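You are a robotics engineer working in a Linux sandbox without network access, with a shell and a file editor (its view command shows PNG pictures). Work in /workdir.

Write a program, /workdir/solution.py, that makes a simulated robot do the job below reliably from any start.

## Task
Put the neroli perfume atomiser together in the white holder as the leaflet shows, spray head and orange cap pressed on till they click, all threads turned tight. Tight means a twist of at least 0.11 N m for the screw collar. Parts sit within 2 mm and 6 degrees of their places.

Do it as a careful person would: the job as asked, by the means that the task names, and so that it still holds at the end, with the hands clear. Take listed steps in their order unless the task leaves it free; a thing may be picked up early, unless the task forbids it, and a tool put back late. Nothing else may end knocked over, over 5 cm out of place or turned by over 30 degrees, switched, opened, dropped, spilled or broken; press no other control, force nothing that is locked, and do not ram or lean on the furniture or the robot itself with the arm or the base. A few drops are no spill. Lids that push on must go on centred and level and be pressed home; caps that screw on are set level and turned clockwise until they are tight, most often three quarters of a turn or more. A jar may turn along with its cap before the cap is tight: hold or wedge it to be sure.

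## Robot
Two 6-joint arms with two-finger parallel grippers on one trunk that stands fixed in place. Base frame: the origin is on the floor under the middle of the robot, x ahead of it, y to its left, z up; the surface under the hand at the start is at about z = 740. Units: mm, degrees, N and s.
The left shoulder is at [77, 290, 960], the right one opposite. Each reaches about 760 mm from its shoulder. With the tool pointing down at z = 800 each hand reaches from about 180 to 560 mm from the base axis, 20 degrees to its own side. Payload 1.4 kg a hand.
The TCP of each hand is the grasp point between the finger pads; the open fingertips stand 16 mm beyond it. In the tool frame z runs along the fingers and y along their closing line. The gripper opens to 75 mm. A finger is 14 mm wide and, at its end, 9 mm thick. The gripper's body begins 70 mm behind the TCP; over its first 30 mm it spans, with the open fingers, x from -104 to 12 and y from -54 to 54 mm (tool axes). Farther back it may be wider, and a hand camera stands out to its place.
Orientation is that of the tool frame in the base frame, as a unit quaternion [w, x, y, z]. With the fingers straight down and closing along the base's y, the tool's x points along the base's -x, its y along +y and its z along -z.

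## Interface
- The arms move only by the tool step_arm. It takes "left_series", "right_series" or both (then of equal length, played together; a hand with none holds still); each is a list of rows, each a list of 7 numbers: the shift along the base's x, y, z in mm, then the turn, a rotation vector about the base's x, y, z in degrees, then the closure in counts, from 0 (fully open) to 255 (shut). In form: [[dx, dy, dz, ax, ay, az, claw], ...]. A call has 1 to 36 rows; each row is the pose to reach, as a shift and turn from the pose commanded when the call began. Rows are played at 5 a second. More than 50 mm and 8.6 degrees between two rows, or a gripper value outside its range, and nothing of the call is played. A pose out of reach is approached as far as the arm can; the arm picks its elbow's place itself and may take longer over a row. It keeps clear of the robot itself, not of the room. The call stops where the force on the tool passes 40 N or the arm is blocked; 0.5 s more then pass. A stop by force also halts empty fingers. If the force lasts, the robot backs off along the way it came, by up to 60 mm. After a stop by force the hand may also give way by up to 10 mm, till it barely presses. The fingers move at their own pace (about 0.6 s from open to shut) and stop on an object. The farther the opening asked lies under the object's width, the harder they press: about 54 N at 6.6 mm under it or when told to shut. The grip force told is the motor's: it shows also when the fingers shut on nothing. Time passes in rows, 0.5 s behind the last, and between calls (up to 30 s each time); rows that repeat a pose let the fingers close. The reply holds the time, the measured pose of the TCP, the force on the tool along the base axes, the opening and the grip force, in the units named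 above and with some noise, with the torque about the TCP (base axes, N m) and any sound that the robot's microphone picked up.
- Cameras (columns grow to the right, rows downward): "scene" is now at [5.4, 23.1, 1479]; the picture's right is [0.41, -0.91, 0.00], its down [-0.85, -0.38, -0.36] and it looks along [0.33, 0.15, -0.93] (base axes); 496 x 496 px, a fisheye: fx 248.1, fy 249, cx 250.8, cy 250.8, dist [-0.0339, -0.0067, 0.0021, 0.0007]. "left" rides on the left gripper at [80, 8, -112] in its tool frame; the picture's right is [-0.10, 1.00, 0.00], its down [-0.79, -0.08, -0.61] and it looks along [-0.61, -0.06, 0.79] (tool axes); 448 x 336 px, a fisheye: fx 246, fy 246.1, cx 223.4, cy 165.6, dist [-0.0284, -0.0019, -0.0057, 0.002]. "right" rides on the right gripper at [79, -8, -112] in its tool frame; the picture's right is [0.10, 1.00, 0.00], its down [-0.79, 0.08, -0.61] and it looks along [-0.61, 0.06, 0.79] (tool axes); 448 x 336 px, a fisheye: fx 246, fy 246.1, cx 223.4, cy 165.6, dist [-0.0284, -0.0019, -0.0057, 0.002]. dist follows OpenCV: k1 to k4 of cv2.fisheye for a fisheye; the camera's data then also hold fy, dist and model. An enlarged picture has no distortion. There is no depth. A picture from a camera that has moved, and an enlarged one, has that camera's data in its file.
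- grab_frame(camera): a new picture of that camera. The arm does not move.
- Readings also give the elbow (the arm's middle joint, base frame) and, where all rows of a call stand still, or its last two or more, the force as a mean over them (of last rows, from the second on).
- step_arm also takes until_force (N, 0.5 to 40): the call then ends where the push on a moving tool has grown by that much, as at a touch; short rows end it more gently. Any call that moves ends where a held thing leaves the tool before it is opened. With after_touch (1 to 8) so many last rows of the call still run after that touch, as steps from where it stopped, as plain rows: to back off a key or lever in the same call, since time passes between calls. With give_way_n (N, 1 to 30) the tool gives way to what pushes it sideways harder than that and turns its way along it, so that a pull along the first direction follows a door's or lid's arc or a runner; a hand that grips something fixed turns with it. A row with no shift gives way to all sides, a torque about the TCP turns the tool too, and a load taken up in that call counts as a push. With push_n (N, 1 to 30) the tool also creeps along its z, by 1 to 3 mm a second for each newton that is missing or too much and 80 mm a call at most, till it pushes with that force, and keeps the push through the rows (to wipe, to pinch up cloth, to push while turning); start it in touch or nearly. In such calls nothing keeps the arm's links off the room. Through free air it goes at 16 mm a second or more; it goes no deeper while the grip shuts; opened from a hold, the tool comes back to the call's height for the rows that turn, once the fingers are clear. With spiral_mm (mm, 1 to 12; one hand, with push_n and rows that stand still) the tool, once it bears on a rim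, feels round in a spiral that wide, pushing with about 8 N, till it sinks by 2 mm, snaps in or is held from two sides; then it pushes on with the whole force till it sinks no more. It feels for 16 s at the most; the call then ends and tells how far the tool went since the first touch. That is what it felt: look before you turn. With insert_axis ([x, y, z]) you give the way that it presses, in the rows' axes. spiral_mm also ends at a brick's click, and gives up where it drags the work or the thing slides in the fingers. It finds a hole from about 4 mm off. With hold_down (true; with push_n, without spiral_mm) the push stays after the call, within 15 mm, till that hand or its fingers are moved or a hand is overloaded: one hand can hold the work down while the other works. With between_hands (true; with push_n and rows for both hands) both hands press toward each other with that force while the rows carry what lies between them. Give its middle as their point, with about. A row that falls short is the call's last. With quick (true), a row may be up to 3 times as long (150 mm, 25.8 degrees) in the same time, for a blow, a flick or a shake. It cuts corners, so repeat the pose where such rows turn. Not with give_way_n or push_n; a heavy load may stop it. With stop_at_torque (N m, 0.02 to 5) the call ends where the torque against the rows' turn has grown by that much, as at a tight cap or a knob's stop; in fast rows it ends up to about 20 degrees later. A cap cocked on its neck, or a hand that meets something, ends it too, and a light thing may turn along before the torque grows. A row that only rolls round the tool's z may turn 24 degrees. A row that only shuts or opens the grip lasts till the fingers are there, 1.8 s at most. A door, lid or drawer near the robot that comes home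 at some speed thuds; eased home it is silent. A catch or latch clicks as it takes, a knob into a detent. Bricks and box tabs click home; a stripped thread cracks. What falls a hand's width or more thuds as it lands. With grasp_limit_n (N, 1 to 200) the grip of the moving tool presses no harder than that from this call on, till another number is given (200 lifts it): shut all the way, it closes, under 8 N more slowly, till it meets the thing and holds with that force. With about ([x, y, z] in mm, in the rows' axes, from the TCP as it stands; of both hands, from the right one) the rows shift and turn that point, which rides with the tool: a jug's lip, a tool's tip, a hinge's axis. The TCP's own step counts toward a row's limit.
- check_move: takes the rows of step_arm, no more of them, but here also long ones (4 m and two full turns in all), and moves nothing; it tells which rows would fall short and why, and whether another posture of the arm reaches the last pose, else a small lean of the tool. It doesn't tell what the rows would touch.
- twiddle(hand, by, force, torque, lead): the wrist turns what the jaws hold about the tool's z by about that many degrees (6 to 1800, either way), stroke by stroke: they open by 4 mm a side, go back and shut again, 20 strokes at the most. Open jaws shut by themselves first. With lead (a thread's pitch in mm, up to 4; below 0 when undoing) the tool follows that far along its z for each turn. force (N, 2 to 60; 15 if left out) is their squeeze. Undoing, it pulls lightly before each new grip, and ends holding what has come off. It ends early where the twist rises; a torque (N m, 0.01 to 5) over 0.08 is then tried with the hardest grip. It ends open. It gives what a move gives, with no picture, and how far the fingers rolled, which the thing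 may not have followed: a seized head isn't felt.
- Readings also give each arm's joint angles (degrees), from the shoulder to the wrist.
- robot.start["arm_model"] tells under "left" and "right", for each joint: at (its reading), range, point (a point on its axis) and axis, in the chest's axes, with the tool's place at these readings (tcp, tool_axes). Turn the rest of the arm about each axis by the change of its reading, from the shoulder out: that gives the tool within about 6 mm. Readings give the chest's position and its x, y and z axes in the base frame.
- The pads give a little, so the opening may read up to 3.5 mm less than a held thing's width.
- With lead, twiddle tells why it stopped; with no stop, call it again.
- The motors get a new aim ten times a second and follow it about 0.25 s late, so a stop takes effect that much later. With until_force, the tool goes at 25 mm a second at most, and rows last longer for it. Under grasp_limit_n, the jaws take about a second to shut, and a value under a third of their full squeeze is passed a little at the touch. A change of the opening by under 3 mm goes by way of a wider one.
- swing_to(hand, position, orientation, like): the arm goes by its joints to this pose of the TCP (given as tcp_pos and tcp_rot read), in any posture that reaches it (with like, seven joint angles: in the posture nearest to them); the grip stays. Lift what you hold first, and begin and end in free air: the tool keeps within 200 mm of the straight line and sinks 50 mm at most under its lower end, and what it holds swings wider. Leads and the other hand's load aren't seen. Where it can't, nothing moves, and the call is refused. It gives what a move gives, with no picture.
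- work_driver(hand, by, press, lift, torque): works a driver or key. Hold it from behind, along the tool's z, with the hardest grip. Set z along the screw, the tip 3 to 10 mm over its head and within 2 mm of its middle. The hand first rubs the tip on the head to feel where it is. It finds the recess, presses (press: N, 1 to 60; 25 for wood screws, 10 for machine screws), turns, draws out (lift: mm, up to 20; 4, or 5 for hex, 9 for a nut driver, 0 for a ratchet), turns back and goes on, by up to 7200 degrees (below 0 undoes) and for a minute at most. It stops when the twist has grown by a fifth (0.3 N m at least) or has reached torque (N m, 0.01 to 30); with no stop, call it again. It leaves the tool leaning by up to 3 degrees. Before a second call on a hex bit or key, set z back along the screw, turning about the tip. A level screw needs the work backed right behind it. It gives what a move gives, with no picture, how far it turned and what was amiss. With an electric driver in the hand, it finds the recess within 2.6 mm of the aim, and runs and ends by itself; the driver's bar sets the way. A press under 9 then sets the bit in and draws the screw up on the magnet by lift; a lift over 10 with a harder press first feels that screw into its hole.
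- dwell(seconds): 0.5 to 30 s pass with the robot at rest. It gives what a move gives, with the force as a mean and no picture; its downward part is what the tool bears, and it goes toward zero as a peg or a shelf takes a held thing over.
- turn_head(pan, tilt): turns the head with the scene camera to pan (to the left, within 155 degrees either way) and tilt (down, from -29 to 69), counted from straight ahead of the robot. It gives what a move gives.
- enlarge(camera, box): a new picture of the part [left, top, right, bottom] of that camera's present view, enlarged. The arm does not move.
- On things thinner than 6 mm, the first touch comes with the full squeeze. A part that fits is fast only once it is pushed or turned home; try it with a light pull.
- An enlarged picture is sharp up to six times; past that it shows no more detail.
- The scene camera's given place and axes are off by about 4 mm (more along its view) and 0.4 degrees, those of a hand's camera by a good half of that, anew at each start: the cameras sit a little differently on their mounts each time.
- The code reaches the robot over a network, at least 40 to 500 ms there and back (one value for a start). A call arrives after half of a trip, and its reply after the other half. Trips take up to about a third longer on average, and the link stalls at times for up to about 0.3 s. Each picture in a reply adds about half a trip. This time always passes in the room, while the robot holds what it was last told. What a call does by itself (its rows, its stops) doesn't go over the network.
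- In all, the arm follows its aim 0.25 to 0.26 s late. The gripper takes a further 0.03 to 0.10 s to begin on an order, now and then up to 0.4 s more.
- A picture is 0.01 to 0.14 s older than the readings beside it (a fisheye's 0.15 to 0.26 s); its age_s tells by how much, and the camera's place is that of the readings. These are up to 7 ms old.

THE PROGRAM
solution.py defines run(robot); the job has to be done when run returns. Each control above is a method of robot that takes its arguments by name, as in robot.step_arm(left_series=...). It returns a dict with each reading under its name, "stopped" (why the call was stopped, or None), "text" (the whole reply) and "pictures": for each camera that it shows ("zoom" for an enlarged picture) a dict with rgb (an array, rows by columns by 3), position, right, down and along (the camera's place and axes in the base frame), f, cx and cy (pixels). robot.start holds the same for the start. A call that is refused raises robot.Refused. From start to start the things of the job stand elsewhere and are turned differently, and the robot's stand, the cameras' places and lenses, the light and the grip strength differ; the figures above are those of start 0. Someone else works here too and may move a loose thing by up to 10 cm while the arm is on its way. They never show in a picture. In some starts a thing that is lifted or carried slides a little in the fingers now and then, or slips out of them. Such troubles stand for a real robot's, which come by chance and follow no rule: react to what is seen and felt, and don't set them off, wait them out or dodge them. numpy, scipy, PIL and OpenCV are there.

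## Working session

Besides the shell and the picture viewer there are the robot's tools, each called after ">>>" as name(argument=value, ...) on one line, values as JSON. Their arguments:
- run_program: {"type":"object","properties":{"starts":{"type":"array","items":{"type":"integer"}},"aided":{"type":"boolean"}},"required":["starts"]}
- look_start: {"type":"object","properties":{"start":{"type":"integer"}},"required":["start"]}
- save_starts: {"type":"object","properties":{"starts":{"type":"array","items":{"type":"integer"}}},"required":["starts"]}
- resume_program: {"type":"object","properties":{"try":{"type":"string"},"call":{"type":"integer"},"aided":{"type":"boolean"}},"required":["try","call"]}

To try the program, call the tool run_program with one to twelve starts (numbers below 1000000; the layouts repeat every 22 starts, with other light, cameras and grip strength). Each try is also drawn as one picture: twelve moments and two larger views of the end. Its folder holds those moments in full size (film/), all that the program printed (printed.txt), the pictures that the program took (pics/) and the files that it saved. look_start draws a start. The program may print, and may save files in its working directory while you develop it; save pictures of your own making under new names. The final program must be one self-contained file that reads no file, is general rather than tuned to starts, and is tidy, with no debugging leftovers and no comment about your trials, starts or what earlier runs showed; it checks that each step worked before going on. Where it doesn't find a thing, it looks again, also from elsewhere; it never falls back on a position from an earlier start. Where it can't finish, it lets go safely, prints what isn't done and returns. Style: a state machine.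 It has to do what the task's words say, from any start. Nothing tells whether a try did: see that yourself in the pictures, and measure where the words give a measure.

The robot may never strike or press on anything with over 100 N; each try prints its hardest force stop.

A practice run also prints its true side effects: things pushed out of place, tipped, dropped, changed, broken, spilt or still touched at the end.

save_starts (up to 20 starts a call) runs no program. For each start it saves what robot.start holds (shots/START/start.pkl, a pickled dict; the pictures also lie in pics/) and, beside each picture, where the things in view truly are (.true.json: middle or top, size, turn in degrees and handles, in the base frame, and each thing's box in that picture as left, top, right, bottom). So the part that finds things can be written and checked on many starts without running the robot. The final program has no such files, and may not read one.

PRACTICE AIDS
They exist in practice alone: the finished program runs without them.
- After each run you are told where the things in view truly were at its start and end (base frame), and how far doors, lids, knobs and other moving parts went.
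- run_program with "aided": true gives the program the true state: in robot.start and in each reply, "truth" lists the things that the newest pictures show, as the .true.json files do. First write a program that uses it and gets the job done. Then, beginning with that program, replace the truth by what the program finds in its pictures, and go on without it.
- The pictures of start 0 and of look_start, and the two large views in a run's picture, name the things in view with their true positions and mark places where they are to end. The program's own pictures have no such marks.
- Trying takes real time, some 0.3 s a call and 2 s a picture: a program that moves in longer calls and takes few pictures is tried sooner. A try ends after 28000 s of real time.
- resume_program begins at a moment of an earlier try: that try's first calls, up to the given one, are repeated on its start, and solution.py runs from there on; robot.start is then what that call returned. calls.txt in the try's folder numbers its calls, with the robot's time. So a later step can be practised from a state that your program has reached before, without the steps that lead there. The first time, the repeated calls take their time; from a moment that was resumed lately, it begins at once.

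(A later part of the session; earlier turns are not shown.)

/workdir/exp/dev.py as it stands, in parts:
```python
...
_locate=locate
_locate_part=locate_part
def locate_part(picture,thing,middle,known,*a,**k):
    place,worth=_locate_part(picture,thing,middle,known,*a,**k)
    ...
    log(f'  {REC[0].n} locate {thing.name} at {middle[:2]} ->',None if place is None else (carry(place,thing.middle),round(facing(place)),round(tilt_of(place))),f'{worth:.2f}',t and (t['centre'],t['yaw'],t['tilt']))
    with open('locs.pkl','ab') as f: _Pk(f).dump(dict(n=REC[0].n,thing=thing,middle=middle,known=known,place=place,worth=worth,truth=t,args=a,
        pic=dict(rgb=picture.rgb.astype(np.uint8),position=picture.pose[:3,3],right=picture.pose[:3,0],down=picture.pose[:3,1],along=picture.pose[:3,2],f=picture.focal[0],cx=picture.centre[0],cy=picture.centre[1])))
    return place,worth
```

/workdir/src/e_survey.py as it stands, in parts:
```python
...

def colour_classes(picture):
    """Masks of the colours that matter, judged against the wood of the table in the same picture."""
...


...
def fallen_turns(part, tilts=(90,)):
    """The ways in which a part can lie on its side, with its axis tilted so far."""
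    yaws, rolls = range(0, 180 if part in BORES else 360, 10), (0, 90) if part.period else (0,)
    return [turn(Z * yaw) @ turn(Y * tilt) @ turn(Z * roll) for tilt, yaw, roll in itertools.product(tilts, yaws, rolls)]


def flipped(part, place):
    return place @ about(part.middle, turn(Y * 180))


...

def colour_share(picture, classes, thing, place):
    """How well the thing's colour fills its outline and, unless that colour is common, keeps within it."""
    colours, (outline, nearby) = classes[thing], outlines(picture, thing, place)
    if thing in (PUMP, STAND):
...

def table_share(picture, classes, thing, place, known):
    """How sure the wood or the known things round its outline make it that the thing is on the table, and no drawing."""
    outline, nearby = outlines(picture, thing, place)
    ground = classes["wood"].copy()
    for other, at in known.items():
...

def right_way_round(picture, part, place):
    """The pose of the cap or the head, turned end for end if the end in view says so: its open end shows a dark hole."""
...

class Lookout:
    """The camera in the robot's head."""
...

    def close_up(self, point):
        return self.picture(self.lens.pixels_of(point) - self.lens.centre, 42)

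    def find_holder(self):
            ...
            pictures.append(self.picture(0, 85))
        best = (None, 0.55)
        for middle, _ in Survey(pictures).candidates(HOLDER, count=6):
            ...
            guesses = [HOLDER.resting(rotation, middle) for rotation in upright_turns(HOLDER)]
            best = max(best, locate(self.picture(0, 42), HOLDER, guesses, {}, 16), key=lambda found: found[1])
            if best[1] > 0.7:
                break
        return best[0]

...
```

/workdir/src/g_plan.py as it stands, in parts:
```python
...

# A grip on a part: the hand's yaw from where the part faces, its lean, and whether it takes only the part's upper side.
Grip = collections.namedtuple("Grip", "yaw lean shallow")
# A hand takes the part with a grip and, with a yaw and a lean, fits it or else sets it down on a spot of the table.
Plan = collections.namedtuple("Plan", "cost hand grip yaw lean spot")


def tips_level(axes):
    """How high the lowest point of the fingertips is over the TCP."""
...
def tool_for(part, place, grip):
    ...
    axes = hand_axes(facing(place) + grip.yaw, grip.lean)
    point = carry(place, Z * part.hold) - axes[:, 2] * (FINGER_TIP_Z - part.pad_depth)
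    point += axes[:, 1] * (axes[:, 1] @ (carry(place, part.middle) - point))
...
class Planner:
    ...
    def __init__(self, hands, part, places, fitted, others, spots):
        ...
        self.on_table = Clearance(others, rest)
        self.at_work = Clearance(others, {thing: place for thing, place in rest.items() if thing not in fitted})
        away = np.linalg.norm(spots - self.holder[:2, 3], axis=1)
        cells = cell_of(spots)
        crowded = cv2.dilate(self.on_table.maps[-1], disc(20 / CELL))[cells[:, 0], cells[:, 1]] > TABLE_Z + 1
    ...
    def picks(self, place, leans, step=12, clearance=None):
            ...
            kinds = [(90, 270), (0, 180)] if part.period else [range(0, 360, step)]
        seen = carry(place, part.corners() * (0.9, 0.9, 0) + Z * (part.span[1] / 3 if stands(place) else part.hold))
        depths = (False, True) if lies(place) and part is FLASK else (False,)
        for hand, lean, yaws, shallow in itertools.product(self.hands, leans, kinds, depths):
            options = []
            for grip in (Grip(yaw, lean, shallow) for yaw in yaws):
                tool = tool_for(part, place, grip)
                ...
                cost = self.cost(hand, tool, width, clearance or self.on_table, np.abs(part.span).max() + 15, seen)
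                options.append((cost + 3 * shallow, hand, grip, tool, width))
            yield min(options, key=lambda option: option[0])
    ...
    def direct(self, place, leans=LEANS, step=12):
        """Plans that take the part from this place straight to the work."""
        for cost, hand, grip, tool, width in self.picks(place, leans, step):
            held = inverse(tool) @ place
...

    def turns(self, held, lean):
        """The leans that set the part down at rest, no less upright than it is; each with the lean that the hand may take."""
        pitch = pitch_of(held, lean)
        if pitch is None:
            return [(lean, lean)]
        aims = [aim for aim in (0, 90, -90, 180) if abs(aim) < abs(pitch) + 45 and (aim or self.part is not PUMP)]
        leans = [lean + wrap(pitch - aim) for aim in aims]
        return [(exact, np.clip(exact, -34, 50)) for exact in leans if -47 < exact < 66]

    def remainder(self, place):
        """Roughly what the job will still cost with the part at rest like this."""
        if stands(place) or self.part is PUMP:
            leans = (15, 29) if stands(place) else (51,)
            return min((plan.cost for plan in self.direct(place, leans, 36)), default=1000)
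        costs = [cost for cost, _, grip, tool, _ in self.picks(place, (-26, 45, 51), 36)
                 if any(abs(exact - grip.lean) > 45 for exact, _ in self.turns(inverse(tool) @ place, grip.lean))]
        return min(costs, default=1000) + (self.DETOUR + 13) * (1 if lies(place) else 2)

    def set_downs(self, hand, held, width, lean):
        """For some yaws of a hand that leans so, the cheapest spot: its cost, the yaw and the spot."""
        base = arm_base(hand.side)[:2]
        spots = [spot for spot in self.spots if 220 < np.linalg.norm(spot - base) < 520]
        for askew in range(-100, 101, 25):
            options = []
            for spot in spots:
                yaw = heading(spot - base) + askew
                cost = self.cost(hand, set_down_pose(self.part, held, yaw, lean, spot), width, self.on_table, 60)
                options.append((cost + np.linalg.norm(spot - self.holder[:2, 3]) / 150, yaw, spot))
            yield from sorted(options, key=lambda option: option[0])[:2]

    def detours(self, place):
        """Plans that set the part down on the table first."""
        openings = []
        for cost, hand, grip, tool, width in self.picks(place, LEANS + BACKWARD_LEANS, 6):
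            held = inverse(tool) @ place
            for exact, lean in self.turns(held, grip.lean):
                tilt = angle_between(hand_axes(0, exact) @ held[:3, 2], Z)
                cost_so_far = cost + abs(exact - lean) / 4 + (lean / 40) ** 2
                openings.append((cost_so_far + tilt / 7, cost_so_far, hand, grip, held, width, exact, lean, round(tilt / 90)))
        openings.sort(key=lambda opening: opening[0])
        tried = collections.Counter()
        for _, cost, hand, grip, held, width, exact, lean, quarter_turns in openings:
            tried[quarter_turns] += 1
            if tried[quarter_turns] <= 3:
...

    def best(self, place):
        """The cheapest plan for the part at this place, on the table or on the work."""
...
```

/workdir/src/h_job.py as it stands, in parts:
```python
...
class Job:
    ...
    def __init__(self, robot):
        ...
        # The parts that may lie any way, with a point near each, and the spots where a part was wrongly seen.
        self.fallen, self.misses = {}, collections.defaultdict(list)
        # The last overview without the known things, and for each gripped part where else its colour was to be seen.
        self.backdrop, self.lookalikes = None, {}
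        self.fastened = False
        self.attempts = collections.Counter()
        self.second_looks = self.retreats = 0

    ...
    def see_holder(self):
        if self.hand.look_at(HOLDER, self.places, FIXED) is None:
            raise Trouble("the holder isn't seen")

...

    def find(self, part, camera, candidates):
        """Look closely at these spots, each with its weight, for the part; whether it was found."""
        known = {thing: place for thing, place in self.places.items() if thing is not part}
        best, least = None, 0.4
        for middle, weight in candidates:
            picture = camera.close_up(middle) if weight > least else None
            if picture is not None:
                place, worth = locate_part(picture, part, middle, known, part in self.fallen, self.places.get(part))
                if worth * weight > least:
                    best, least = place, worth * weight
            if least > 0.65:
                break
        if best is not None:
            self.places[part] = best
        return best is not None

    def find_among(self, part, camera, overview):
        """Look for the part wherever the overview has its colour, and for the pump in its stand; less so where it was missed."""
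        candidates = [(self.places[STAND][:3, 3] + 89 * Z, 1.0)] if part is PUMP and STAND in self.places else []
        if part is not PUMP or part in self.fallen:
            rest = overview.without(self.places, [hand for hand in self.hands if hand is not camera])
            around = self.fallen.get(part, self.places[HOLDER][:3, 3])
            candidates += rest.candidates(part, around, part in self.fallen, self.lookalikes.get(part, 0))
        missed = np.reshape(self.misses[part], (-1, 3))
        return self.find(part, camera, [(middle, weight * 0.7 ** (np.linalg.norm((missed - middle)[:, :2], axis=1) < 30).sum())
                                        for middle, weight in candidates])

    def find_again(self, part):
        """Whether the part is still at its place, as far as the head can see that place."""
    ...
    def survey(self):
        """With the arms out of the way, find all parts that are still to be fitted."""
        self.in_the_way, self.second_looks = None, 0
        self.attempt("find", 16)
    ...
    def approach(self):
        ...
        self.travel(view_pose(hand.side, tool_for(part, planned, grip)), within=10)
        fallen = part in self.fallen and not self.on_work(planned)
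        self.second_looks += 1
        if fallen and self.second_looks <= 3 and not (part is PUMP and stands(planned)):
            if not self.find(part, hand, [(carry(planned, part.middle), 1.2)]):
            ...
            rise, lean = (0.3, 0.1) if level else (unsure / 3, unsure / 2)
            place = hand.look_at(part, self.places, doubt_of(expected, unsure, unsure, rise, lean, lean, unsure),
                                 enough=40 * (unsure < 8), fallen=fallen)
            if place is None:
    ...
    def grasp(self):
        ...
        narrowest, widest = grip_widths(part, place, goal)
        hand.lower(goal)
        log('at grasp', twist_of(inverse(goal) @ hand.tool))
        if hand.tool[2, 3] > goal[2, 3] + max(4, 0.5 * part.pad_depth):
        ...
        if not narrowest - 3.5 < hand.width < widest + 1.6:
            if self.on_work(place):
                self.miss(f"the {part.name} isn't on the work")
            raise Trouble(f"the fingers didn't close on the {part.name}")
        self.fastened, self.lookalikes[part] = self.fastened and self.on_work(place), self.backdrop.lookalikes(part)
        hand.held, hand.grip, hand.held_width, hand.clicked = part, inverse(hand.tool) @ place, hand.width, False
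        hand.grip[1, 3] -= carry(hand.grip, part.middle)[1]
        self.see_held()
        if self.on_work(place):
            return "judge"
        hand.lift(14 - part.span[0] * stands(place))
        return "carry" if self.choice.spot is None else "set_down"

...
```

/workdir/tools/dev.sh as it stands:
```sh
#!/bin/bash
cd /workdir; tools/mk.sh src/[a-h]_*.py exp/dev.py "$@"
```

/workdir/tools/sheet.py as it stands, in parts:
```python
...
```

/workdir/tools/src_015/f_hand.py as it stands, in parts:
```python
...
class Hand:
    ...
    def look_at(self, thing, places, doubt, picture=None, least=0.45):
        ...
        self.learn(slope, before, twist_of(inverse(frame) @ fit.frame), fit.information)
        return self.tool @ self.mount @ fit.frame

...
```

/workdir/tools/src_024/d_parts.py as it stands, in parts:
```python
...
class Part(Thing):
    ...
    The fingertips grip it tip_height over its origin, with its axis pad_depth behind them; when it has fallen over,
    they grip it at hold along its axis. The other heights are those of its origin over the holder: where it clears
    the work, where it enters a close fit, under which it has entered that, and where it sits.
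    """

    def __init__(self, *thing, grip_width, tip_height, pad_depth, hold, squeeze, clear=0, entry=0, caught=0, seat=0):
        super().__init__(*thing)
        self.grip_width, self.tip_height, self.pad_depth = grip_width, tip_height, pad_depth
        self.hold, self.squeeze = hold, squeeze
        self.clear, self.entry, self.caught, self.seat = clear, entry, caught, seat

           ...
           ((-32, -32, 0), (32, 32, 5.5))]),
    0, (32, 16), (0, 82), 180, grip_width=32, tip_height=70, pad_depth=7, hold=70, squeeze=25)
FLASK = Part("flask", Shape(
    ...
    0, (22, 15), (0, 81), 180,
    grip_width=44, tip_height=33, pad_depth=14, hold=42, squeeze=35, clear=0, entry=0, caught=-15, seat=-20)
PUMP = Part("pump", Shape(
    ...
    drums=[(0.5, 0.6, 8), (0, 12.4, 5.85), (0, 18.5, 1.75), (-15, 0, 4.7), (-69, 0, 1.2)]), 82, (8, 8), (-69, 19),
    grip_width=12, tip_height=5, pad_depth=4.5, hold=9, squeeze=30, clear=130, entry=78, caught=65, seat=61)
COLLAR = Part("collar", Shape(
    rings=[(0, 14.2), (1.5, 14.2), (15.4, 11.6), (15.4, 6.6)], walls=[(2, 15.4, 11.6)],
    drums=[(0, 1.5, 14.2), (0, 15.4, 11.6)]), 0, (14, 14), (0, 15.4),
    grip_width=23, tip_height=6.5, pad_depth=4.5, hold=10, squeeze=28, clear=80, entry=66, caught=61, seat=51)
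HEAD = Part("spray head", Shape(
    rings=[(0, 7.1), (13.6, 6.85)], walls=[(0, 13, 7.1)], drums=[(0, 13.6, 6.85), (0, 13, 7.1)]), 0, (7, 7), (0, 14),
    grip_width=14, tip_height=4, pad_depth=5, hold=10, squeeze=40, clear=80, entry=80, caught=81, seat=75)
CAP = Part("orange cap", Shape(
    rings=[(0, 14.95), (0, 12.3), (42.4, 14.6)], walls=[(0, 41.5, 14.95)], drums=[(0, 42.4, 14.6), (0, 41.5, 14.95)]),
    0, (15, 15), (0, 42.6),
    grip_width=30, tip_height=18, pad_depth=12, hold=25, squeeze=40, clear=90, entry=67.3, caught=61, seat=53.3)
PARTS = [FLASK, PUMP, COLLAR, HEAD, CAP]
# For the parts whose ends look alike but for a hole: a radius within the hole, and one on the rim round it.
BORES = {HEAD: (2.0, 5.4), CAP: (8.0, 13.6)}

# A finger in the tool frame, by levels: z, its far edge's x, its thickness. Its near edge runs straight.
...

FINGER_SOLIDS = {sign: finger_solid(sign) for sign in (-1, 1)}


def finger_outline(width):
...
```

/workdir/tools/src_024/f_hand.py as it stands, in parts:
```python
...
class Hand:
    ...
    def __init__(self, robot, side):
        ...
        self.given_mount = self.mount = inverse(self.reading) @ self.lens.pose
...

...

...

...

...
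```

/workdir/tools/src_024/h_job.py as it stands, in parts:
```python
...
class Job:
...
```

View /tmp/a.png

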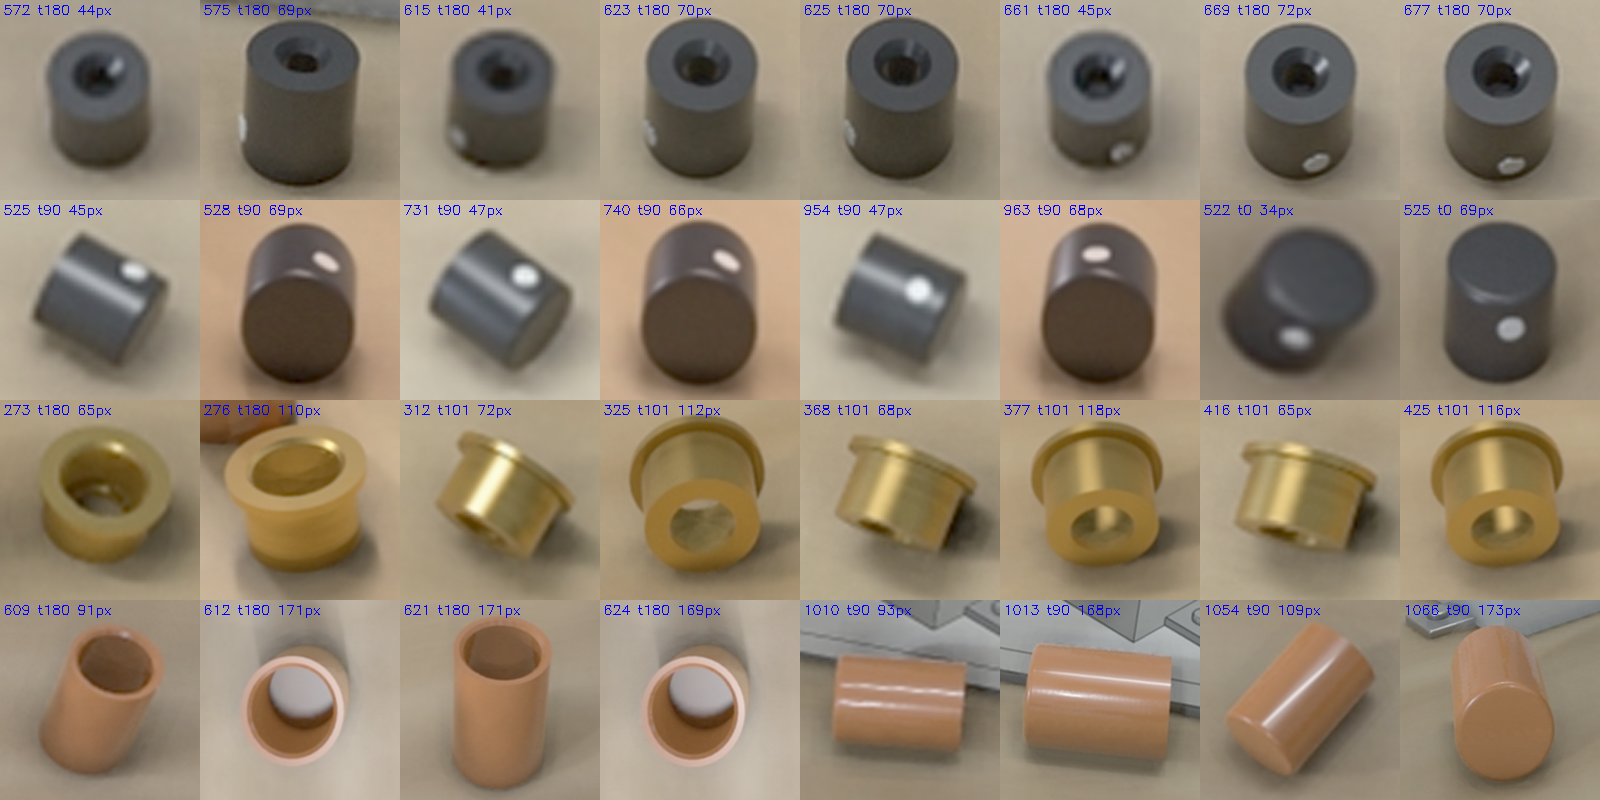

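```bash
cd /workdir; tools/py tools/nar.py 025_start104 440 480 f | cut -c1-220; tools/py tools/nar.py 025_start103 300 340 f | cut -c1-200| tail -8; grep -n -B12 "holder isn't seen" runs/025_start105/log.txt runs/023_start83/log.txt | grep -v " [lr] [0-9]" | cut -c1-170; tools/py tools/sheet.py /tmp/a.png 3 450 runs/025_start104/ov_466_0.jpg runs/025_start103/ov_333_0.jpg
```

```text
plan@443 | plan (2 'right' G(336 22) 0 22 None) tilt 0.00
approach@444 | 446 fit pump s=0.83 n=77 d=[0.20 0.80 0.30 -0 -0 -0] r201
   449 fit pump s=0.55 n=174 d=[4.7 -1.7 1.8 0 -0 0] r172
   449 fit pump s=0.57 n=176 d=[2.8 -1.1 3.5 -0 -0 0] r172
grasp@450 | at grasp [-0.10 0 -0.90 -0.20 0.40 -0.10]
   457 fit pump s=0.54 n=72 d=[-2.1 1.3 -3.1 1.3 3.3 0] r156
   458 fit pump s=0.65 n=64 d=[-5.1 2.8 -4.8 9.8 23.2 -0] r156
carry@462 | 466 fit white holder s=0.00 n=0 d=[0 0 0 0 0 0] r239
   466 fit white holder s=0.00 n=0 d=[0 0 0 0 0 0] r239
   TROUBLE the holder isn't seen
regain@466 carry@469 | 471 fit white holder s=0.00 n=0 d=[0 0 0 0 0 0] r239
   471 fit white holder s=0.00 n=0 d=[0 0 0 0 0 0] r239
   TROUBLE the holder isn't seen
regain@471 carry@474 | 476 fit white holder s=0.00 n=0 d=[0 0 0 0 0 0] r238
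   476 fit white holder s=0.00 n=0 d=[0 0 0 0 0 0] r238
   TROUBLE the holder isn't seen
regain@476 carry@479 | 481 fit white holder s=1 n=8 d=[1.2 -0 0.70 0 -0.10 0] r239
   482 fit pump s=0.42 n=266 d=[0.80 -1 1.3 -2 -1.2 -0.10] r155
   483 fit pump s=0.81 n=188 d=[7.1 -3.1 1.8 -8.9 -20.5 -0] r155

   hover [-1.1 1.4 84.8 0.20 -0.30 17.9]
judge@326 | 327 fit white holder s=0.85 n=141 d=[-1 -0.30 -0.60 -0 0 -0.10] r212
   328 fit pump s=0.76 n=119 d=[-0.10 -0 0.10 -0.10 -0.10 0] r155
   inserted 0.57 [0.50 0.20 63.1 -0.40 -0.20 17.9] pump [96.6 25.8]
release@328 verify@332 | 333 fit white holder s=0.30 n=218 d=[0 0.20 0.10 0 0 0] r240
   333 fit white holder s=0.33 n=216 d=[0 0.20 2 0 -0 0.10] r240
   TROUBLE the holder isn't seen
 regain@333 survey@336
runs/025_start105/log.txt-268-== 244 carry flask t=830 rss=267 cpu=103
runs/025_start105/log.txt:279:TROUBLE the holder isn't seen
--
runs/023_start83/log.txt-43-== 48 carry flask t=120
runs/023_start83/log.txt-47-  52 fit white holder s=0.89 n=447 d=[-0.3  0.5  3.2 -0.1  0.1  0. ] sig=[2.2 2.3 2.  0.6 0.6 0.5] f=530 dist=174
runs/023_start83/log.txt-48-  53 fit flask s=0.80 n=429 d=[-0.1  0.  -0.   0.   0.  -0. ] sig=[1.3 4.4 2.8 4.  1.2 1.2] f=565 dist=165
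runs/023_start83/log.txt-49-== 53 insert flask t=137
runs/023_start83/log.txt-51-  55 fit white holder s=0.44 n=460 d=[-0.2  0.8 -0.8 -0.  -0.   0. ] sig=[0.5 0.5 0.5 0.2 0.3 0.2] f=536 dist=167
runs/023_start83/log.txt:52:TROUBLE the holder isn't seen
```

View /tmp/a.png

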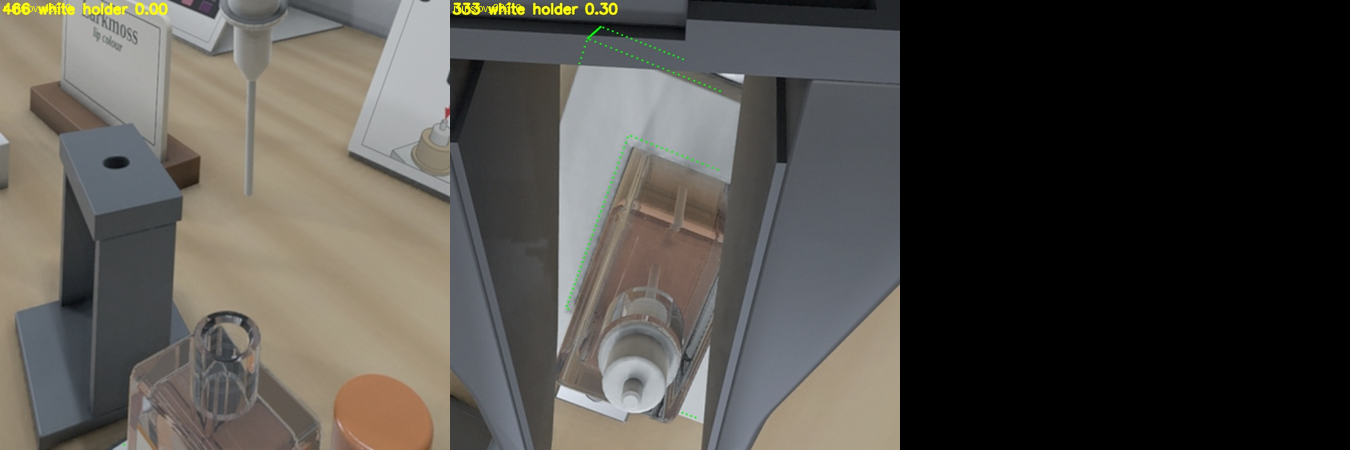

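```bash
cd /workdir; R=runs/025_start104; tools/py tools/sheet.py /tmp/a.png 4 400 $R/ov_446_0.jpg $R/ov_449_0.jpg $R/ov_449_1.jpg $R/ov_457_0.jpg $R/ov_458_0.jpg $R/ov_482_0.jpg $R/ov_483_0.jpg runs/023_start83/ov_055_0.jpg; grep -A12 "== 444 approach" $R/log.txt | cut -c1-200
```

```text
== 444 approach pump t=1350 rss=272 cpu=277
  445 r 23x[ 333.6  258.8 -132.9  -12.4  -20.8   76.9    0. ]  -> [ 457.  -227.1  889.6] F[-1.   0.1  1. ] T[-0.03, 0.03, -0.02] w74.6 g0.1
  446 fit pump s=0.83 n=77 d=[ 0.2  0.8  0.3 -0.  -0.  -0. ] sig=[8.1 8.1 1.4 0.4 0.4 8. ] f=627 dist=201
  447 r 3x[  0.    0.    0.    0.    0.    0.  166.6]  -> [ 459.6 -226.6  890.1] F[ 0.6  0.4 -1.5] T[0.01, 0.01, -0.01] w25.5 g0.0
  448 r 1x[ 18.    3.3 -20.    0.    0.    0.  166.6]  -> [ 474.7 -222.9  868.6] F[-4.2 -1.7 -0.2] T[0.0, -0.03, 0.0] w25.5 g0.0
  449 fit pump s=0.55 n=174 d=[ 4.7 -1.7  1.8  0.  -0.   0. ] sig=[2.4 2.5 1.2 0.4 0.4 2. ] f=831 dist=172
  449 fit pump s=0.57 n=176 d=[ 2.8 -1.1  3.5 -0.  -0.   0. ] sig=[3.5 3.5 2.8 0.5 0.5 2.1] f=831 dist=172
  450 r 1x[  4.2  -0.8   1.1   0.    0.3  -0.1 166.6]  -> [ 480.5 -223.   870.6] F[-1.5 -0.5 -0.5] T[0.01, -0.01, 0.0] w25.5 g0.1
== 450 grasp pump t=1364 rss=272 cpu=280
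  451 r 2x[ -1.7   0.1  -7.9  -0.    0.2   0.1 166.6] {'until_force': 12} -> [ 480.  -222.4  865. ] F[-2.3 -0.1  1.2] T[-0.04, 0.02, -0.03] w25.5 g0.1
  452 r 2x[ -0.1  -0.2  -5.6  -0.    0.   -0.  166.6] {'until_force': 12} -> [ 480.1 -223.2  859.5] F[ 0.4 -0.3  0.1] T[0.01, 0.03, 0.0] w25.5 g0.0
  453 r 2x[ -0.2   0.5  -5.5  -0.    0.    0.1 166.6] {'until_force': 12} -> [ 479.6 -222.8  854.3] F[ 0.3 -0.3  0.2] T[0.01, 0.0, -0.02] w25.5 g0.1
  454 r 2x[ -0.1  -0.1  -5.2  -0.    0.   -0.  166.6] {'until_force': 12} -> [ 478.9 -224.1  848.9] F[-0.2  0.8  0.2] T[0.02, 0.07, -0.03] w25.5 g0.1
```

View /tmp/a.png

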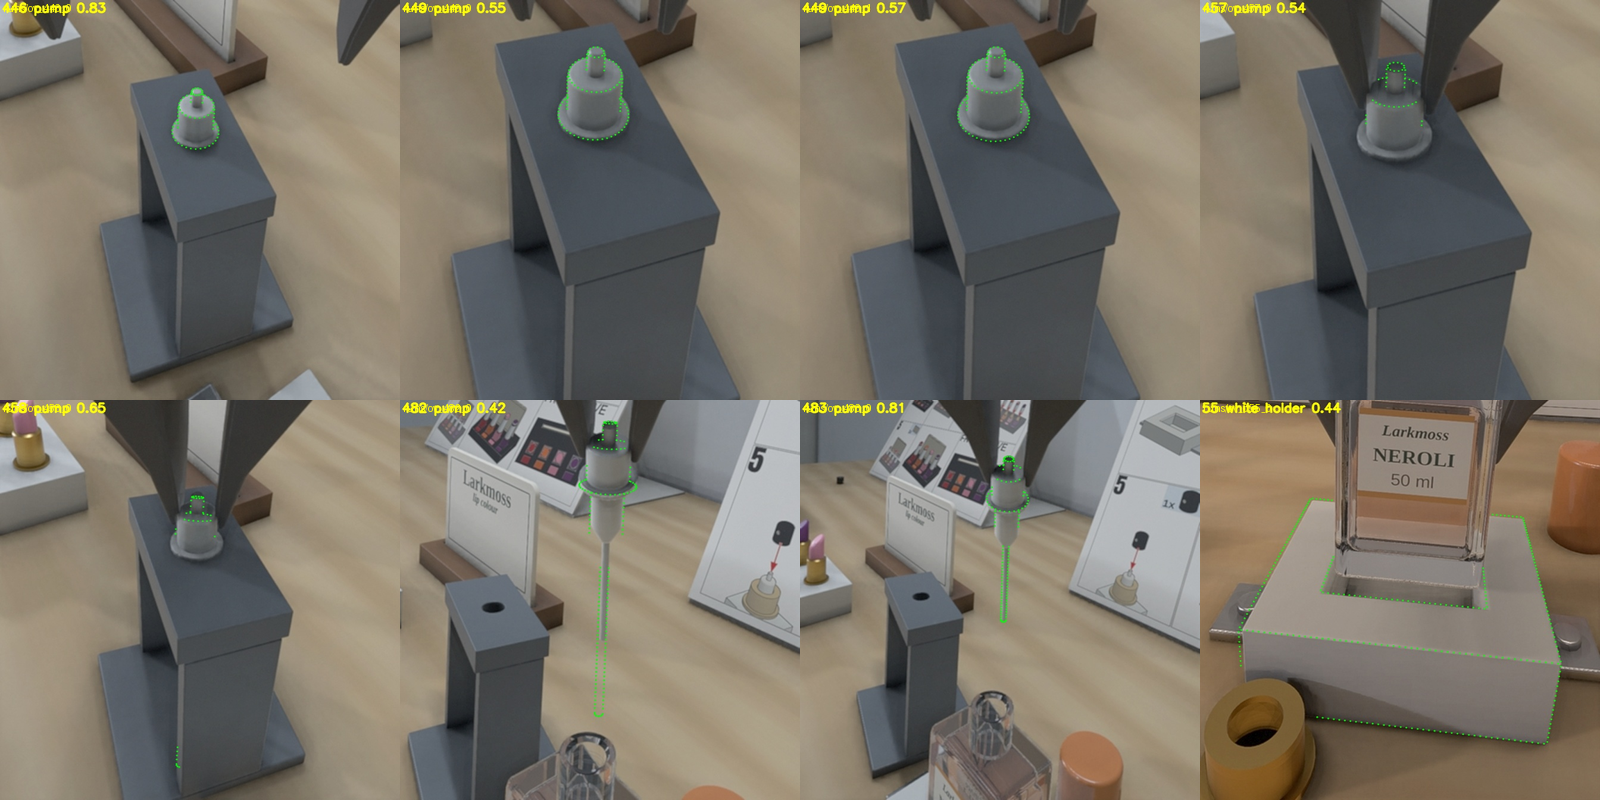

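```bash
cd /workdir; rm -rf tools/src_025; cp -r src tools/src_025; tools/py - <<'E'
from ed import *
# ---- parts
edit('src/d_parts.py',
('''    they grip it at hold along its axis. The other heights are those of its origin over the holder: where it clears
    the work, where it enters a close fit, under which it has entered that, and where it sits.
    """

    def __init__(self, *thing, grip_width, tip_height, pad_depth, hold, squeeze, clear=0, entry=0, caught=0, seat=0):
        super().__init__(*thing)
        self.grip_width, self.tip_height, self.pad_depth = grip_width, tip_height, pad_depth
        self.hold, self.squeeze = hold, squeeze
''','''    they grip it at one of the holds along its axis. It falls over when tilted by more than tipping. The other heights
    are those of its origin over the holder: where it clears the work, where it enters a close fit, under which it has
    entered that, and where it sits.
    """

    def __init__(self, *thing, grip_width, tip_height, pad_depth, squeeze, holds=(), tipping=0,
                 clear=0, entry=0, caught=0, seat=0):
        super().__init__(*thing)
        self.grip_width, self.tip_height, self.pad_depth = grip_width, tip_height, pad_depth
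        self.squeeze, self.holds, self.tipping = squeeze, holds, tipping
'''),
('pad_depth=7, hold=70, squeeze=25)','pad_depth=7, squeeze=25)'),
('pad_depth=14, hold=42, squeeze=35, clear=0, entry=0, caught=-15, seat=-20)','pad_depth=14, squeeze=35, holds=(42, 56, 24), tipping=22,\n    clear=0, entry=0, caught=-15, seat=-20)'),
('pad_depth=4.5, hold=9, squeeze=30, clear','pad_depth=4.5, squeeze=30, holds=(9,), clear'),
('pad_depth=4.5, hold=10, squeeze=28, clear','pad_depth=4.5, squeeze=28, holds=(10,), tipping=62,\n    clear'),
('pad_depth=5, hold=10, squeeze=40, clear','pad_depth=5, squeeze=40, holds=(9,), tipping=44,\n    clear'),
('pad_depth=12, hold=25, squeeze=40, clear','pad_depth=12, squeeze=40, holds=(25,), tipping=34,\n    clear'),
('rings=[(0, 14.2), (1.5, 14.2),','rings=[(0, 9.6), (0, 14.2), (1.5, 14.2),'),
('rings=[(0, 7.1), (13.6, 6.85)]','rings=[(0, 3.6), (0, 7.1), (13.6, 6.85)]'),
('(0, 14.95), (0, 12.3), (42.4','(0, 12.5), (0, 14.95), (42.4'),
('''# For the parts whose ends look alike but for a hole: a radius within the hole, and one on the rim round it.
BORES = {HEAD: (2.0, 5.4), CAP: (8.0, 13.6)}
''',''),
('''FINGER_SOLIDS = {sign: finger_solid(sign) for sign in (-1, 1)}
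''','''FINGER_SOLIDS = {sign: finger_solid(sign) for sign in (-1, 1)}
PALM = Shape(boxes=[((-104, -43, -100), (12, 43, -66))])
'''))
# ---- survey
edit('src/e_survey.py',
('def colour_classes(picture):','@functools.lru_cache(maxsize=6)\ndef colour_classes(picture):'),
('range(0, 180 if part in BORES else 360, 10)','range(0, 360, 10)'),
('''def flipped(part, place):
    return place @ about(part.middle, turn(Y * 180))
''','''def opposite(part, place):
    """The part at rest in the same place, with its ends changed round."""
    if lies(place) and part in (PUMP, COLLAR):
        return about(carry(place, part.middle), turn(Z * 180)) @ place
    return place @ about(part.middle, turn(Y * 180))
'''),
('def colour_share(picture, classes, thing, place):','def colour_share(picture, thing, place):'),
('colours, (outline, nearby) = classes[thing], outlines','colours, (outline, nearby) = colour_classes(picture)[thing], outlines'),
('def table_share(picture, classes, thing, place, known):','def table_share(picture, thing, place, known):'),
('ground = classes["wood"].copy()','ground = colour_classes(picture)["wood"].copy()'),
('''            best = max(best, locate(self.picture(0, 42), HOLDER, guesses, {}, 16), key=lambda found: found[1])
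            if best[1] > 0.7:
                break
        return best[0]''','''            best = max([best, *locate(self.picture(0, 42), HOLDER, guesses, {}, 16)], key=lambda sighting: sighting.worth)
            if best.worth > 0.7:
                break
        return best.place'''),
('best = (None, 0.55)','best = Sighting(None, 0.55, 0)'),
('''    def close_up(self, point):
        return self.picture(self.lens''','''    def close_up(self, point, _radius):
        return self.picture(self.lens'''))
between('src/e_survey.py','def right_way_round(','class Lookout:','''# A pose in the base frame, how sure it is that the thing is there, and how much the edges speak for just this pose.
Sighting = collections.namedtuple("Sighting", "place worth evidence")


def locate(picture, thing, guesses, known, window, count=8):
    """Sightings of the thing near these poses at rest."""
    to_camera, eye = inverse(picture.pose), picture.pose[:3, 3]
    blockers = [(other.shape, to_camera @ place, 1.0) for other, place in known.items()]
    for frame in search_shape(picture, thing.shape, [to_camera @ guess for guess in guesses], window, blockers, count):
        guess = min(guesses, key=lambda other: np.abs((to_camera @ other - frame)[:3, :3]).sum())
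        lean = 6 if lies(guess) else 0.4
        prior = near(to_camera @ guess, doubt_of(guess, 30, 30, 8, lean, lean, 15))
        length = np.ptp(thing.span) * picture.focal[0] / np.linalg.norm(frame[:3, 3])
        reaches = [reach for reach in (14, 9, 6) if lies(guess) and reach < length / 16] + [4, 3, 2, 2]
        fit = fit_shape([picture], thing.shape, frame, prior, blockers, reaches)
        place = picture.pose @ fit.frame
        worth = fit.support * colour_share(picture, thing, place) * table_share(picture, thing, place, known)
        if stands(guess):
            place = upright(place[:3, 3], heading(place[:3, 0]))
        ray, afloat = unit(place[:3, 3] - eye), thing.levels(place)[0] - thing.levels(guess)[0]
        place = pose(-afloat * ray / ray[2]) @ place
        if (stands(guess) or abs(afloat) < 16) and can_rest(thing, place, known):
            yield Sighting(place, worth, (fit.support - 0.45) * fit.count)


def locate_part(picture, part, middle, known, fallen):
    """Sightings of the part whose middle is seen near this point, the surest first.

    A fallen part may also lie on the holder or lean against something. The pump can stand only in its stand.
    """
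    if part is PUMP and STAND in known and np.linalg.norm(middle[:2] - known[STAND][:2, 3]) < 6:
        sightings = locate(picture, PUMP, [raised(known[STAND], PUMP.foot)], known, 2)
        return sorted(sightings, key=lambda sighting: -sighting.worth)
    ways = [] if part is PUMP else [(upright_turns(part), TABLE_Z, 1.0)]
    if fallen:
        ways.append((fallen_turns(part, ({PUMP: 85, COLLAR: 101}.get(part, 90),)), TABLE_Z, 1.0))
        ways += [([turn(Y * 180)], TABLE_Z, 1.0)] * (part in (COLLAR, HEAD, CAP))
        ways.append((fallen_turns(part, (62, 76, 104, 118)), TABLE_Z, 0.75))
        if np.linalg.norm(middle[:2] - known[HOLDER][:2, 3]) < 80:
            ways.append((fallen_turns(part), known[HOLDER][2, 3], 0.75))
    window = {PUMP: 44, STAND: 25, FLASK: 22 + 12 * fallen}.get(part, 12)
    sightings = []
    for rotations, level, weight in ways:
        if all(sighting.worth < weight - 0.1 for sighting in sightings) or weight == 1:
            guesses = [on_ray(picture, part, rotation, middle, level) for rotation in rotations]
            sightings += [sighting._replace(worth=sighting.worth * (1 + weight) / 2)
                          for sighting in locate(picture, part, guesses, known, window)]
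    return sorted(sightings, key=lambda sighting: -sighting.worth)


def likeliest(part, places, views, known):
    """Of these poses and their opposites, the one that the views bear out best, as the last view shows it.

    A view is a picture and the point where it shows the part's middle.
    """
    distinct = []
    for place in places + [opposite(part, place) for place in places]:
        if not any(np.abs(np.abs(place[2, 0]) - np.abs(other[2, 0])) * bool(part.period) < 0.5
                   and angle_between(place[:3, 2], other[:3, 2]) < 12 for other in distinct):
            distinct.append(place)
    best, most = places[0], -np.inf
    for place in distinct:
        level, total = part.levels(place)[0], 3.0 * stands(place)
        for picture, middle in views:
            guess = on_ray(picture, part, place[:3, :3], middle, TABLE_Z if level < TABLE_Z + 14 else level)
            sighting = max(locate(picture, part, [guess], known, 12, 3), key=lambda found: found.evidence, default=None)
            total += sighting.evidence if sighting else -10
        if sighting and total > most:
            best, most = sighting.place, total
    return best


''')
# ---- hand
edit('src/f_hand.py',
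('''    def close_up(self, point):
        """An enlarged picture round a point of the base frame, with the camera's true pose."""
        picture = self.picture(carry(inverse(self.tool @ self.mount), [point]), 70)''','''    def close_up(self, point, radius):
        """An enlarged picture round a point of the base frame, with the camera's true pose."""
        picture = self.picture(carry(inverse(self.tool @ self.mount), [point]), radius)'''),
('''        found += [(other.shape, from_base''','''        found.append((PALM, from_tool, 0.0))
        found += [(other.shape, from_base'''),
('least=0.45, enough=0, fallen=False):','least=0.45, enough=0):'),
('''        picture.pose = self.tool @ self.mount
        return right_way_round(picture, thing, picture.pose @ fit.frame) if fallen else picture.pose @ fit.frame''','''        return self.tool @ self.mount @ fit.frame'''),
('''        self.anchored = False
''','''        self.anchored = self.saw_holder = False
'''))
E
grep -n "def between" -A8 tools/ed.py
```

```text
7:def between(p,a,b,new):
8-    p='/workdir/'+p; s=open(p).read(); assert s.count(a)==1,(p,s.count(a),a); i=s.index(a); j=s.index(b,i) if b else len(s); open(p,'w').write(s[:i]+new+s[j:])
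```

```bash
cd /workdir; tools/py - <<'E'
from ed import *
edit('src/g_plan.py',
('''# A grip on a part: the hand's yaw from where the part faces, its lean, and whether it takes only the part's upper side.
Grip = collections.namedtuple("Grip", "yaw lean shallow")''','''# A grip on a part: the hand's yaw from where the part faces and its lean; of a fallen part, whether it takes only
# the upper side, and where along its axis.
Grip = collections.namedtuple("Grip", "yaw lean shallow hold", defaults=(False, 0))'''),
('point = carry(place, Z * part.hold) -','point = carry(place, Z * (grip.hold or part.holds[0])) -'),
('''        self.at_work = Clearance(others, {thing: place for thing, place in rest.items() if thing not in fitted})
''','''        self.at_work = Clearance(others, {thing: place for thing, place in rest.items() if thing not in fitted})
        self.on_bare_table = Clearance(np.full_like(others, TABLE_Z), {})
'''),
('''        seen = carry(place, part.corners() * (0.9, 0.9, 0) + Z * (part.span[1] / 3 if stands(place) else part.hold))
        depths = (False, True) if lies(place) and part is FLASK else (False,)
        for hand, lean, yaws, shallow in itertools.product(self.hands, leans, kinds, depths):
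            options = []
            for grip in (Grip(yaw, lean, shallow) for yaw in yaws):''','''        seen = carry(place, part.corners() * (0.9, 0.9, 0) + Z * (part.span[1] / 3 if stands(place) else part.holds[0]))
        depths, holds = ((False, True), part.holds) if lies(place) and part is FLASK else ((False,), (0,))
        for hand, lean, yaws, shallow, hold in itertools.product(self.hands, leans, kinds, depths, holds):
            options = []
            for grip in (Grip(yaw, lean, shallow, hold) for yaw in yaws):'''),
('options.append((cost + 3 * shallow, hand, grip, tool, width))','options.append((cost + 3 * shallow + holds.index(hold), hand, grip, tool, width))'),
('''        """Plans that take the part from this place straight to the work."""
        for cost, hand, grip, tool, width in self.picks(place, leans, step):''','''        """Plans that take the part straight to the work; a part that can stand must stand for that."""
        for cost, hand, grip, tool, width in self.picks(place, leans, step) if stands(place) or self.part is PUMP else ():'''))
between('src/g_plan.py','    def turns(self, held, lean):','    def set_downs(','''    def turns(self, held, lean):
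        """Ways to set the part down no less upright than it is.

        Each is the hand's lean, the lean that would leave the part exactly at rest, and a price for what it has to rock.
        """
        pitch = pitch_of(held, lean)
        if pitch is None:
            yield lean, lean, 0
            return
        for aim in (0, 90, -90, 180):
            if abs(aim) < abs(pitch) + 45 and (aim or self.part is not PUMP):
                exact = lean + wrap(pitch - aim)
                slack = 0.6 * (90 - self.part.tipping if abs(aim) == 90 else self.part.tipping)
                for taken in {np.clip(exact, *limits) for limits in ((-34, 50), (-24, 42), (-12, 34))}:
                    if abs(exact - taken) <= slack:
                        yield taken, exact, 6 * ((exact - taken) / slack) ** 2

    def openings(self, place, leans, step):
        """Ways to take the part and to lean it for setting it down, the best first."""
        found = []
        for cost, hand, grip, tool, width in self.picks(place, leans, step):
            held = inverse(tool) @ place
            for lean, exact, price in self.turns(held, grip.lean) if cost < 500 else ():
                low = self.on_bare_table.cost(set_down_pose(self.part, held, 0, lean, (400, 0)), width + 2 * SPARE)
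                rest = hand_axes(0, exact) @ held[:3, :3]
                found.append(Opening(cost + price + (lean / 40) ** 2, low, hand, grip, held, width, lean, rest))
        return sorted(found, key=lambda opening: opening.cost + opening.at_table)

    def remainder(self, place):
        """Roughly what the job will still cost with the part at rest like this."""
        if stands(place) or self.part is PUMP:
            leans = (15, 29) if stands(place) else (51,)
            return min((plan.cost for plan in self.direct(place, leans, 36)), default=1000)
        cost = next((opening.cost + opening.at_table for opening in self.openings(place, (-26, 40, 51), 36)
                     if tilt_of(opening.rest) < tilt_of(place) - 45), 1000)
        return (cost + self.DETOUR + 8) * (1 if lies(place) else 2)

''')
between('src/g_plan.py','    def detours(self, place):','    def best(self','''    def detours(self, place):
        """Plans that set the part down on the table first."""
        tried = collections.Counter()
        for cost, _, hand, grip, held, width, lean, rest in self.openings(place, LEANS + BACKWARD_LEANS, 6):
            quarter_turns = round(tilt_of(rest) / 90)
            tried[quarter_turns] += 1
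            if tried[quarter_turns] <= 3:
                for extra, yaw, spot in self.set_downs(hand, held, width, lean):
                    if extra < 100:
                        after = self.remainder(self.part.resting(turn(Z * yaw) @ rest, spot))
                        yield Plan(cost + extra + self.DETOUR + after, hand, grip, yaw, lean, spot)

''')
edit('src/g_plan.py',('''Plan = collections.namedtuple("Plan", "cost hand grip yaw lean spot")
''','''Plan = collections.namedtuple("Plan", "cost hand grip yaw lean spot")
# The first half of such a plan: its cost, that of the hand's nearness to the table at this lean, and how the part then rests.
Opening = collections.namedtuple("Opening", "cost at_table hand grip held width lean rest")
'''))
between('src/h_job.py','    def find(self, part, camera, candidates):','    def find_among(','''    def find(self, part, camera, candidates):
        """Look closely at these spots, each with its weight, for the part; whether it was found."""
        known = {thing: place for thing, place in self.places.items() if thing is not part}
        best, least = None, 0.4
        for middle, weight in candidates:
            picture = camera.close_up(middle, 25 + 0.6 * np.ptp(part.span)) if weight > least else None
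            sightings = locate_part(picture, part, middle, known, part in self.fallen) if picture else []
            if sightings and sightings[0].worth * weight > least:
                best, least = (picture, sightings), sightings[0].worth * weight
            if least > 0.65:
                break
        if best:
            self.places[part] = self.weigh(part, *best, known)
        return bool(best)

    def weigh(self, part, picture, sightings, known):
        """The part's pose by these sightings; that of a fallen part also by earlier views of it at the same spot."""
        surest = sightings[0]
        if part not in self.fallen or (part is PUMP and stands(surest.place)):
            return surest.place
        middle = carry(surest.place, part.middle)
        earlier = [(other, point) for other, point in self.views[part]
                   if np.linalg.norm(point - middle) < 32 and gap_between(other.pose, picture.pose)[0] > 30]
        self.views[part] = earlier[-3:] + [(picture, middle)]
        places = [sighting.place for sighting in sightings if sighting.worth > 0.7 * surest.worth]
        return likeliest(part, places + [self.places[part]] * bool(earlier and part in self.places), self.views[part], known)

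''')
edit('src/h_job.py',
('''        self.fallen, self.misses = {}, collections.defaultdict(list)
''','''        self.fallen, self.misses = {}, collections.defaultdict(list)
        # For each of these parts, the views of it since it was last touched.
        self.views = collections.defaultdict(list)
'''),
('self.second_looks = self.retreats = 0','self.retreats = 0'),
('self.in_the_way, self.second_looks = None, 0','self.in_the_way = None'),
('''        fallen = part in self.fallen and not self.on_work(planned)
        self.second_looks += 1
        if fallen and self.second_looks <= 3 and not (part is PUMP and stands(planned)):''','''        if part in self.fallen and not self.on_work(planned) and not (part is PUMP and stands(planned)):'''),
('''            place = hand.look_at(part, self.places, doubt_of(expected, unsure, unsure, rise, lean, lean, unsure),
                                 enough=40 * (unsure < 8), fallen=fallen)''','''            doubt = doubt_of(expected, unsure, unsure, rise, lean, lean, unsure)
            place = hand.look_at(part, self.places, doubt, enough=40 * (unsure < 8))'''),
('''        hand.lower(goal)
        log('at grasp\'''','''        self.views.pop(part, None)
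        hand.lower(goal)
        log('at grasp\''''),
('''        self.see_held()
        if self.on_work(place):
            return "judge"
        hand.lift(14 - part.span[0] * stands(place))
''','''        if self.on_work(place):
            return "judge"
        hand.lift(14 - part.span[0] * stands(place))
        self.see_held()
'''),
('''        if self.hand.look_at(HOLDER, self.places, FIXED) is None:
            raise Trouble("the holder isn't seen")''','''        """Tie the hand to the holder; it may do without that once."""
        hand, before = self.hand, self.hand.saw_holder
        hand.saw_holder = hand.look_at(HOLDER, self.places, FIXED) is not None
        if not (hand.saw_holder or before):
            raise Trouble("the holder isn't seen")'''))
between('exp/dev.py','def locate_part(picture,thing,middle,known,*a,**k):',"    with open('locs.pkl'",'''def _desc(thing,place): return None if place is None else (carry(place,thing.middle),round(facing(place)),round(tilt_of(place)))
_likeliest=likeliest
def likeliest(part,places,views,known):
    place=_likeliest(part,places,views,known); log(f'  {REC[0].n} likeliest of {len(places)} in {len(views)} views',_desc(part,place)); return place
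def locate_part(picture,thing,middle,known,*a,**k):
    found=_locate_part(picture,thing,middle,known,*a,**k); place,worth=found[0][:2] if found else (None,0)
    t=REC[0].truth.get(NAMES.get(thing))
    log(f'  {REC[0].n} locate {thing.name} at {middle[:2]} ->',_desc(thing,place),f'{worth:.2f}',t and (t['centre'],t['yaw'],t['tilt']))
''')
edit('exp/dev.py',('    return place,worth','    return found'))
E
cat > tools/t_views.py <<'E'
# replay the fallen-part pictures of a run through find/weigh:  t_views.py RUNPREFIX starts...
from vloc import *
import time,sys,types
def replay(d,ims=None,only=None):
    job=types.SimpleNamespace(fallen={p:0 for p in PARTS},views=collections.defaultdict(list),places={}); last={}; seen=collections.Counter()
    for r in locs(d):
        t,part=r['truth'],r['thing']
        if not(t and r['args'][0] and np.linalg.norm(r['middle'][:2]-t['centre'][:2])<50) or part is STAND or (part is PUMP and t['tilt']<20) or (only and only not in part.name): continue
        key=(part,*np.round(np.array(t['centre'])/4),t['tilt']//10)
        if last.get(part)!=key: job.views.pop(part,None); job.places.pop(part,None)
        last[part]=key; seen[key]+=1; seen[part,t['tilt']//10]+=1
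        if seen[key]>4 or seen[part,t['tilt']//10]>7: continue
        P=Picture(r['pic']); t0=time.time(); S=g['_locate_part'](P,part,r['middle'],r['known'],True)
        if not S or S[0].worth<.34: print(d[-3:],r['n'],part.name,P.width,'MISS',S and round(S[0].worth,2),t['tilt']); place=S[0].place if S else None
        else:
            place=job.places[part]=Job.weigh(job,part,P,S,r['known'])
            bad=abs(tilt_of(place)-t['tilt'])>12
            print(d[-3:],r['n'],part.name[-6:],'H' if P.width==448 else 'S',f'{S[0].worth:.2f}',len(job.views[part]),(carry(place,part.middle)-t['centre']).round(),round(facing(place)),round(tilt_of(place)),'/',t['tilt'],f'{time.time()-t0:.0f}s','BAD'*int(bad),flush=True)
        if ims is not None and t['tilt']>30: ims.append(cv2.resize(show(dict(pic=r['pic'],place=place,thing=part,n=r['n'],worth=S[0].worth if S else 0),txt=d[-3:]),(200,200),interpolation=cv2.INTER_AREA))
if __name__=='__main__':
    ims=[]
    for s in sys.argv[3:]: replay(f'/workdir/runs/{sys.argv[2]}_start{s}',ims)
    sheet(ims,8,sys.argv[1])
E
(tools/py tools/t_views.py /tmp/a.png 025 101 104 105 106 > /tmp/o1.txt 2>&1 &  tools/py tools/t_views.py /tmp/b.png 025 107 110 113 103 > /tmp/o2.txt 2>&1; wait); cat /tmp/o1.txt /tmp/o2.txt
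```

```text
Traceback (most recent call last):
  File "/workdir/tools/t_views.py", line 22, in <module>
    for s in sys.argv[3:]: replay(f'/workdir/runs/{sys.argv[2]}_start{s}',ims)
                           ~~~~~~^^^^^^^^^^^^^^^^^^^^^^^^^^^^^^^^^^^^^^^^^^^^^
  File "/workdir/tools/t_views.py", line 16, in replay
    place=job.places[part]=Job.weigh(job,part,P,S,r['known'])
                           ~~~~~~~~~^^^^^^^^^^^^^^^^^^^^^^^^^
  File "sol", line 1784, in weigh
KeyError: <sol.Part object at 0x7f2c95c7f250>
Traceback (most recent call last):
  File "/workdir/tools/t_views.py", line 22, in <module>
    for s in sys.argv[3:]: replay(f'/workdir/runs/{sys.argv[2]}_start{s}',ims)
                           ~~~~~~^^^^^^^^^^^^^^^^^^^^^^^^^^^^^^^^^^^^^^^^^^^^^
  File "/workdir/tools/t_views.py", line 16, in replay
    place=job.places[part]=Job.weigh(job,part,P,S,r['known'])
                           ~~~~~~~~~^^^^^^^^^^^^^^^^^^^^^^^^^
  File "sol", line 1784, in weigh
KeyError: <sol.Part object at 0x7fdbb0a7f250>
```

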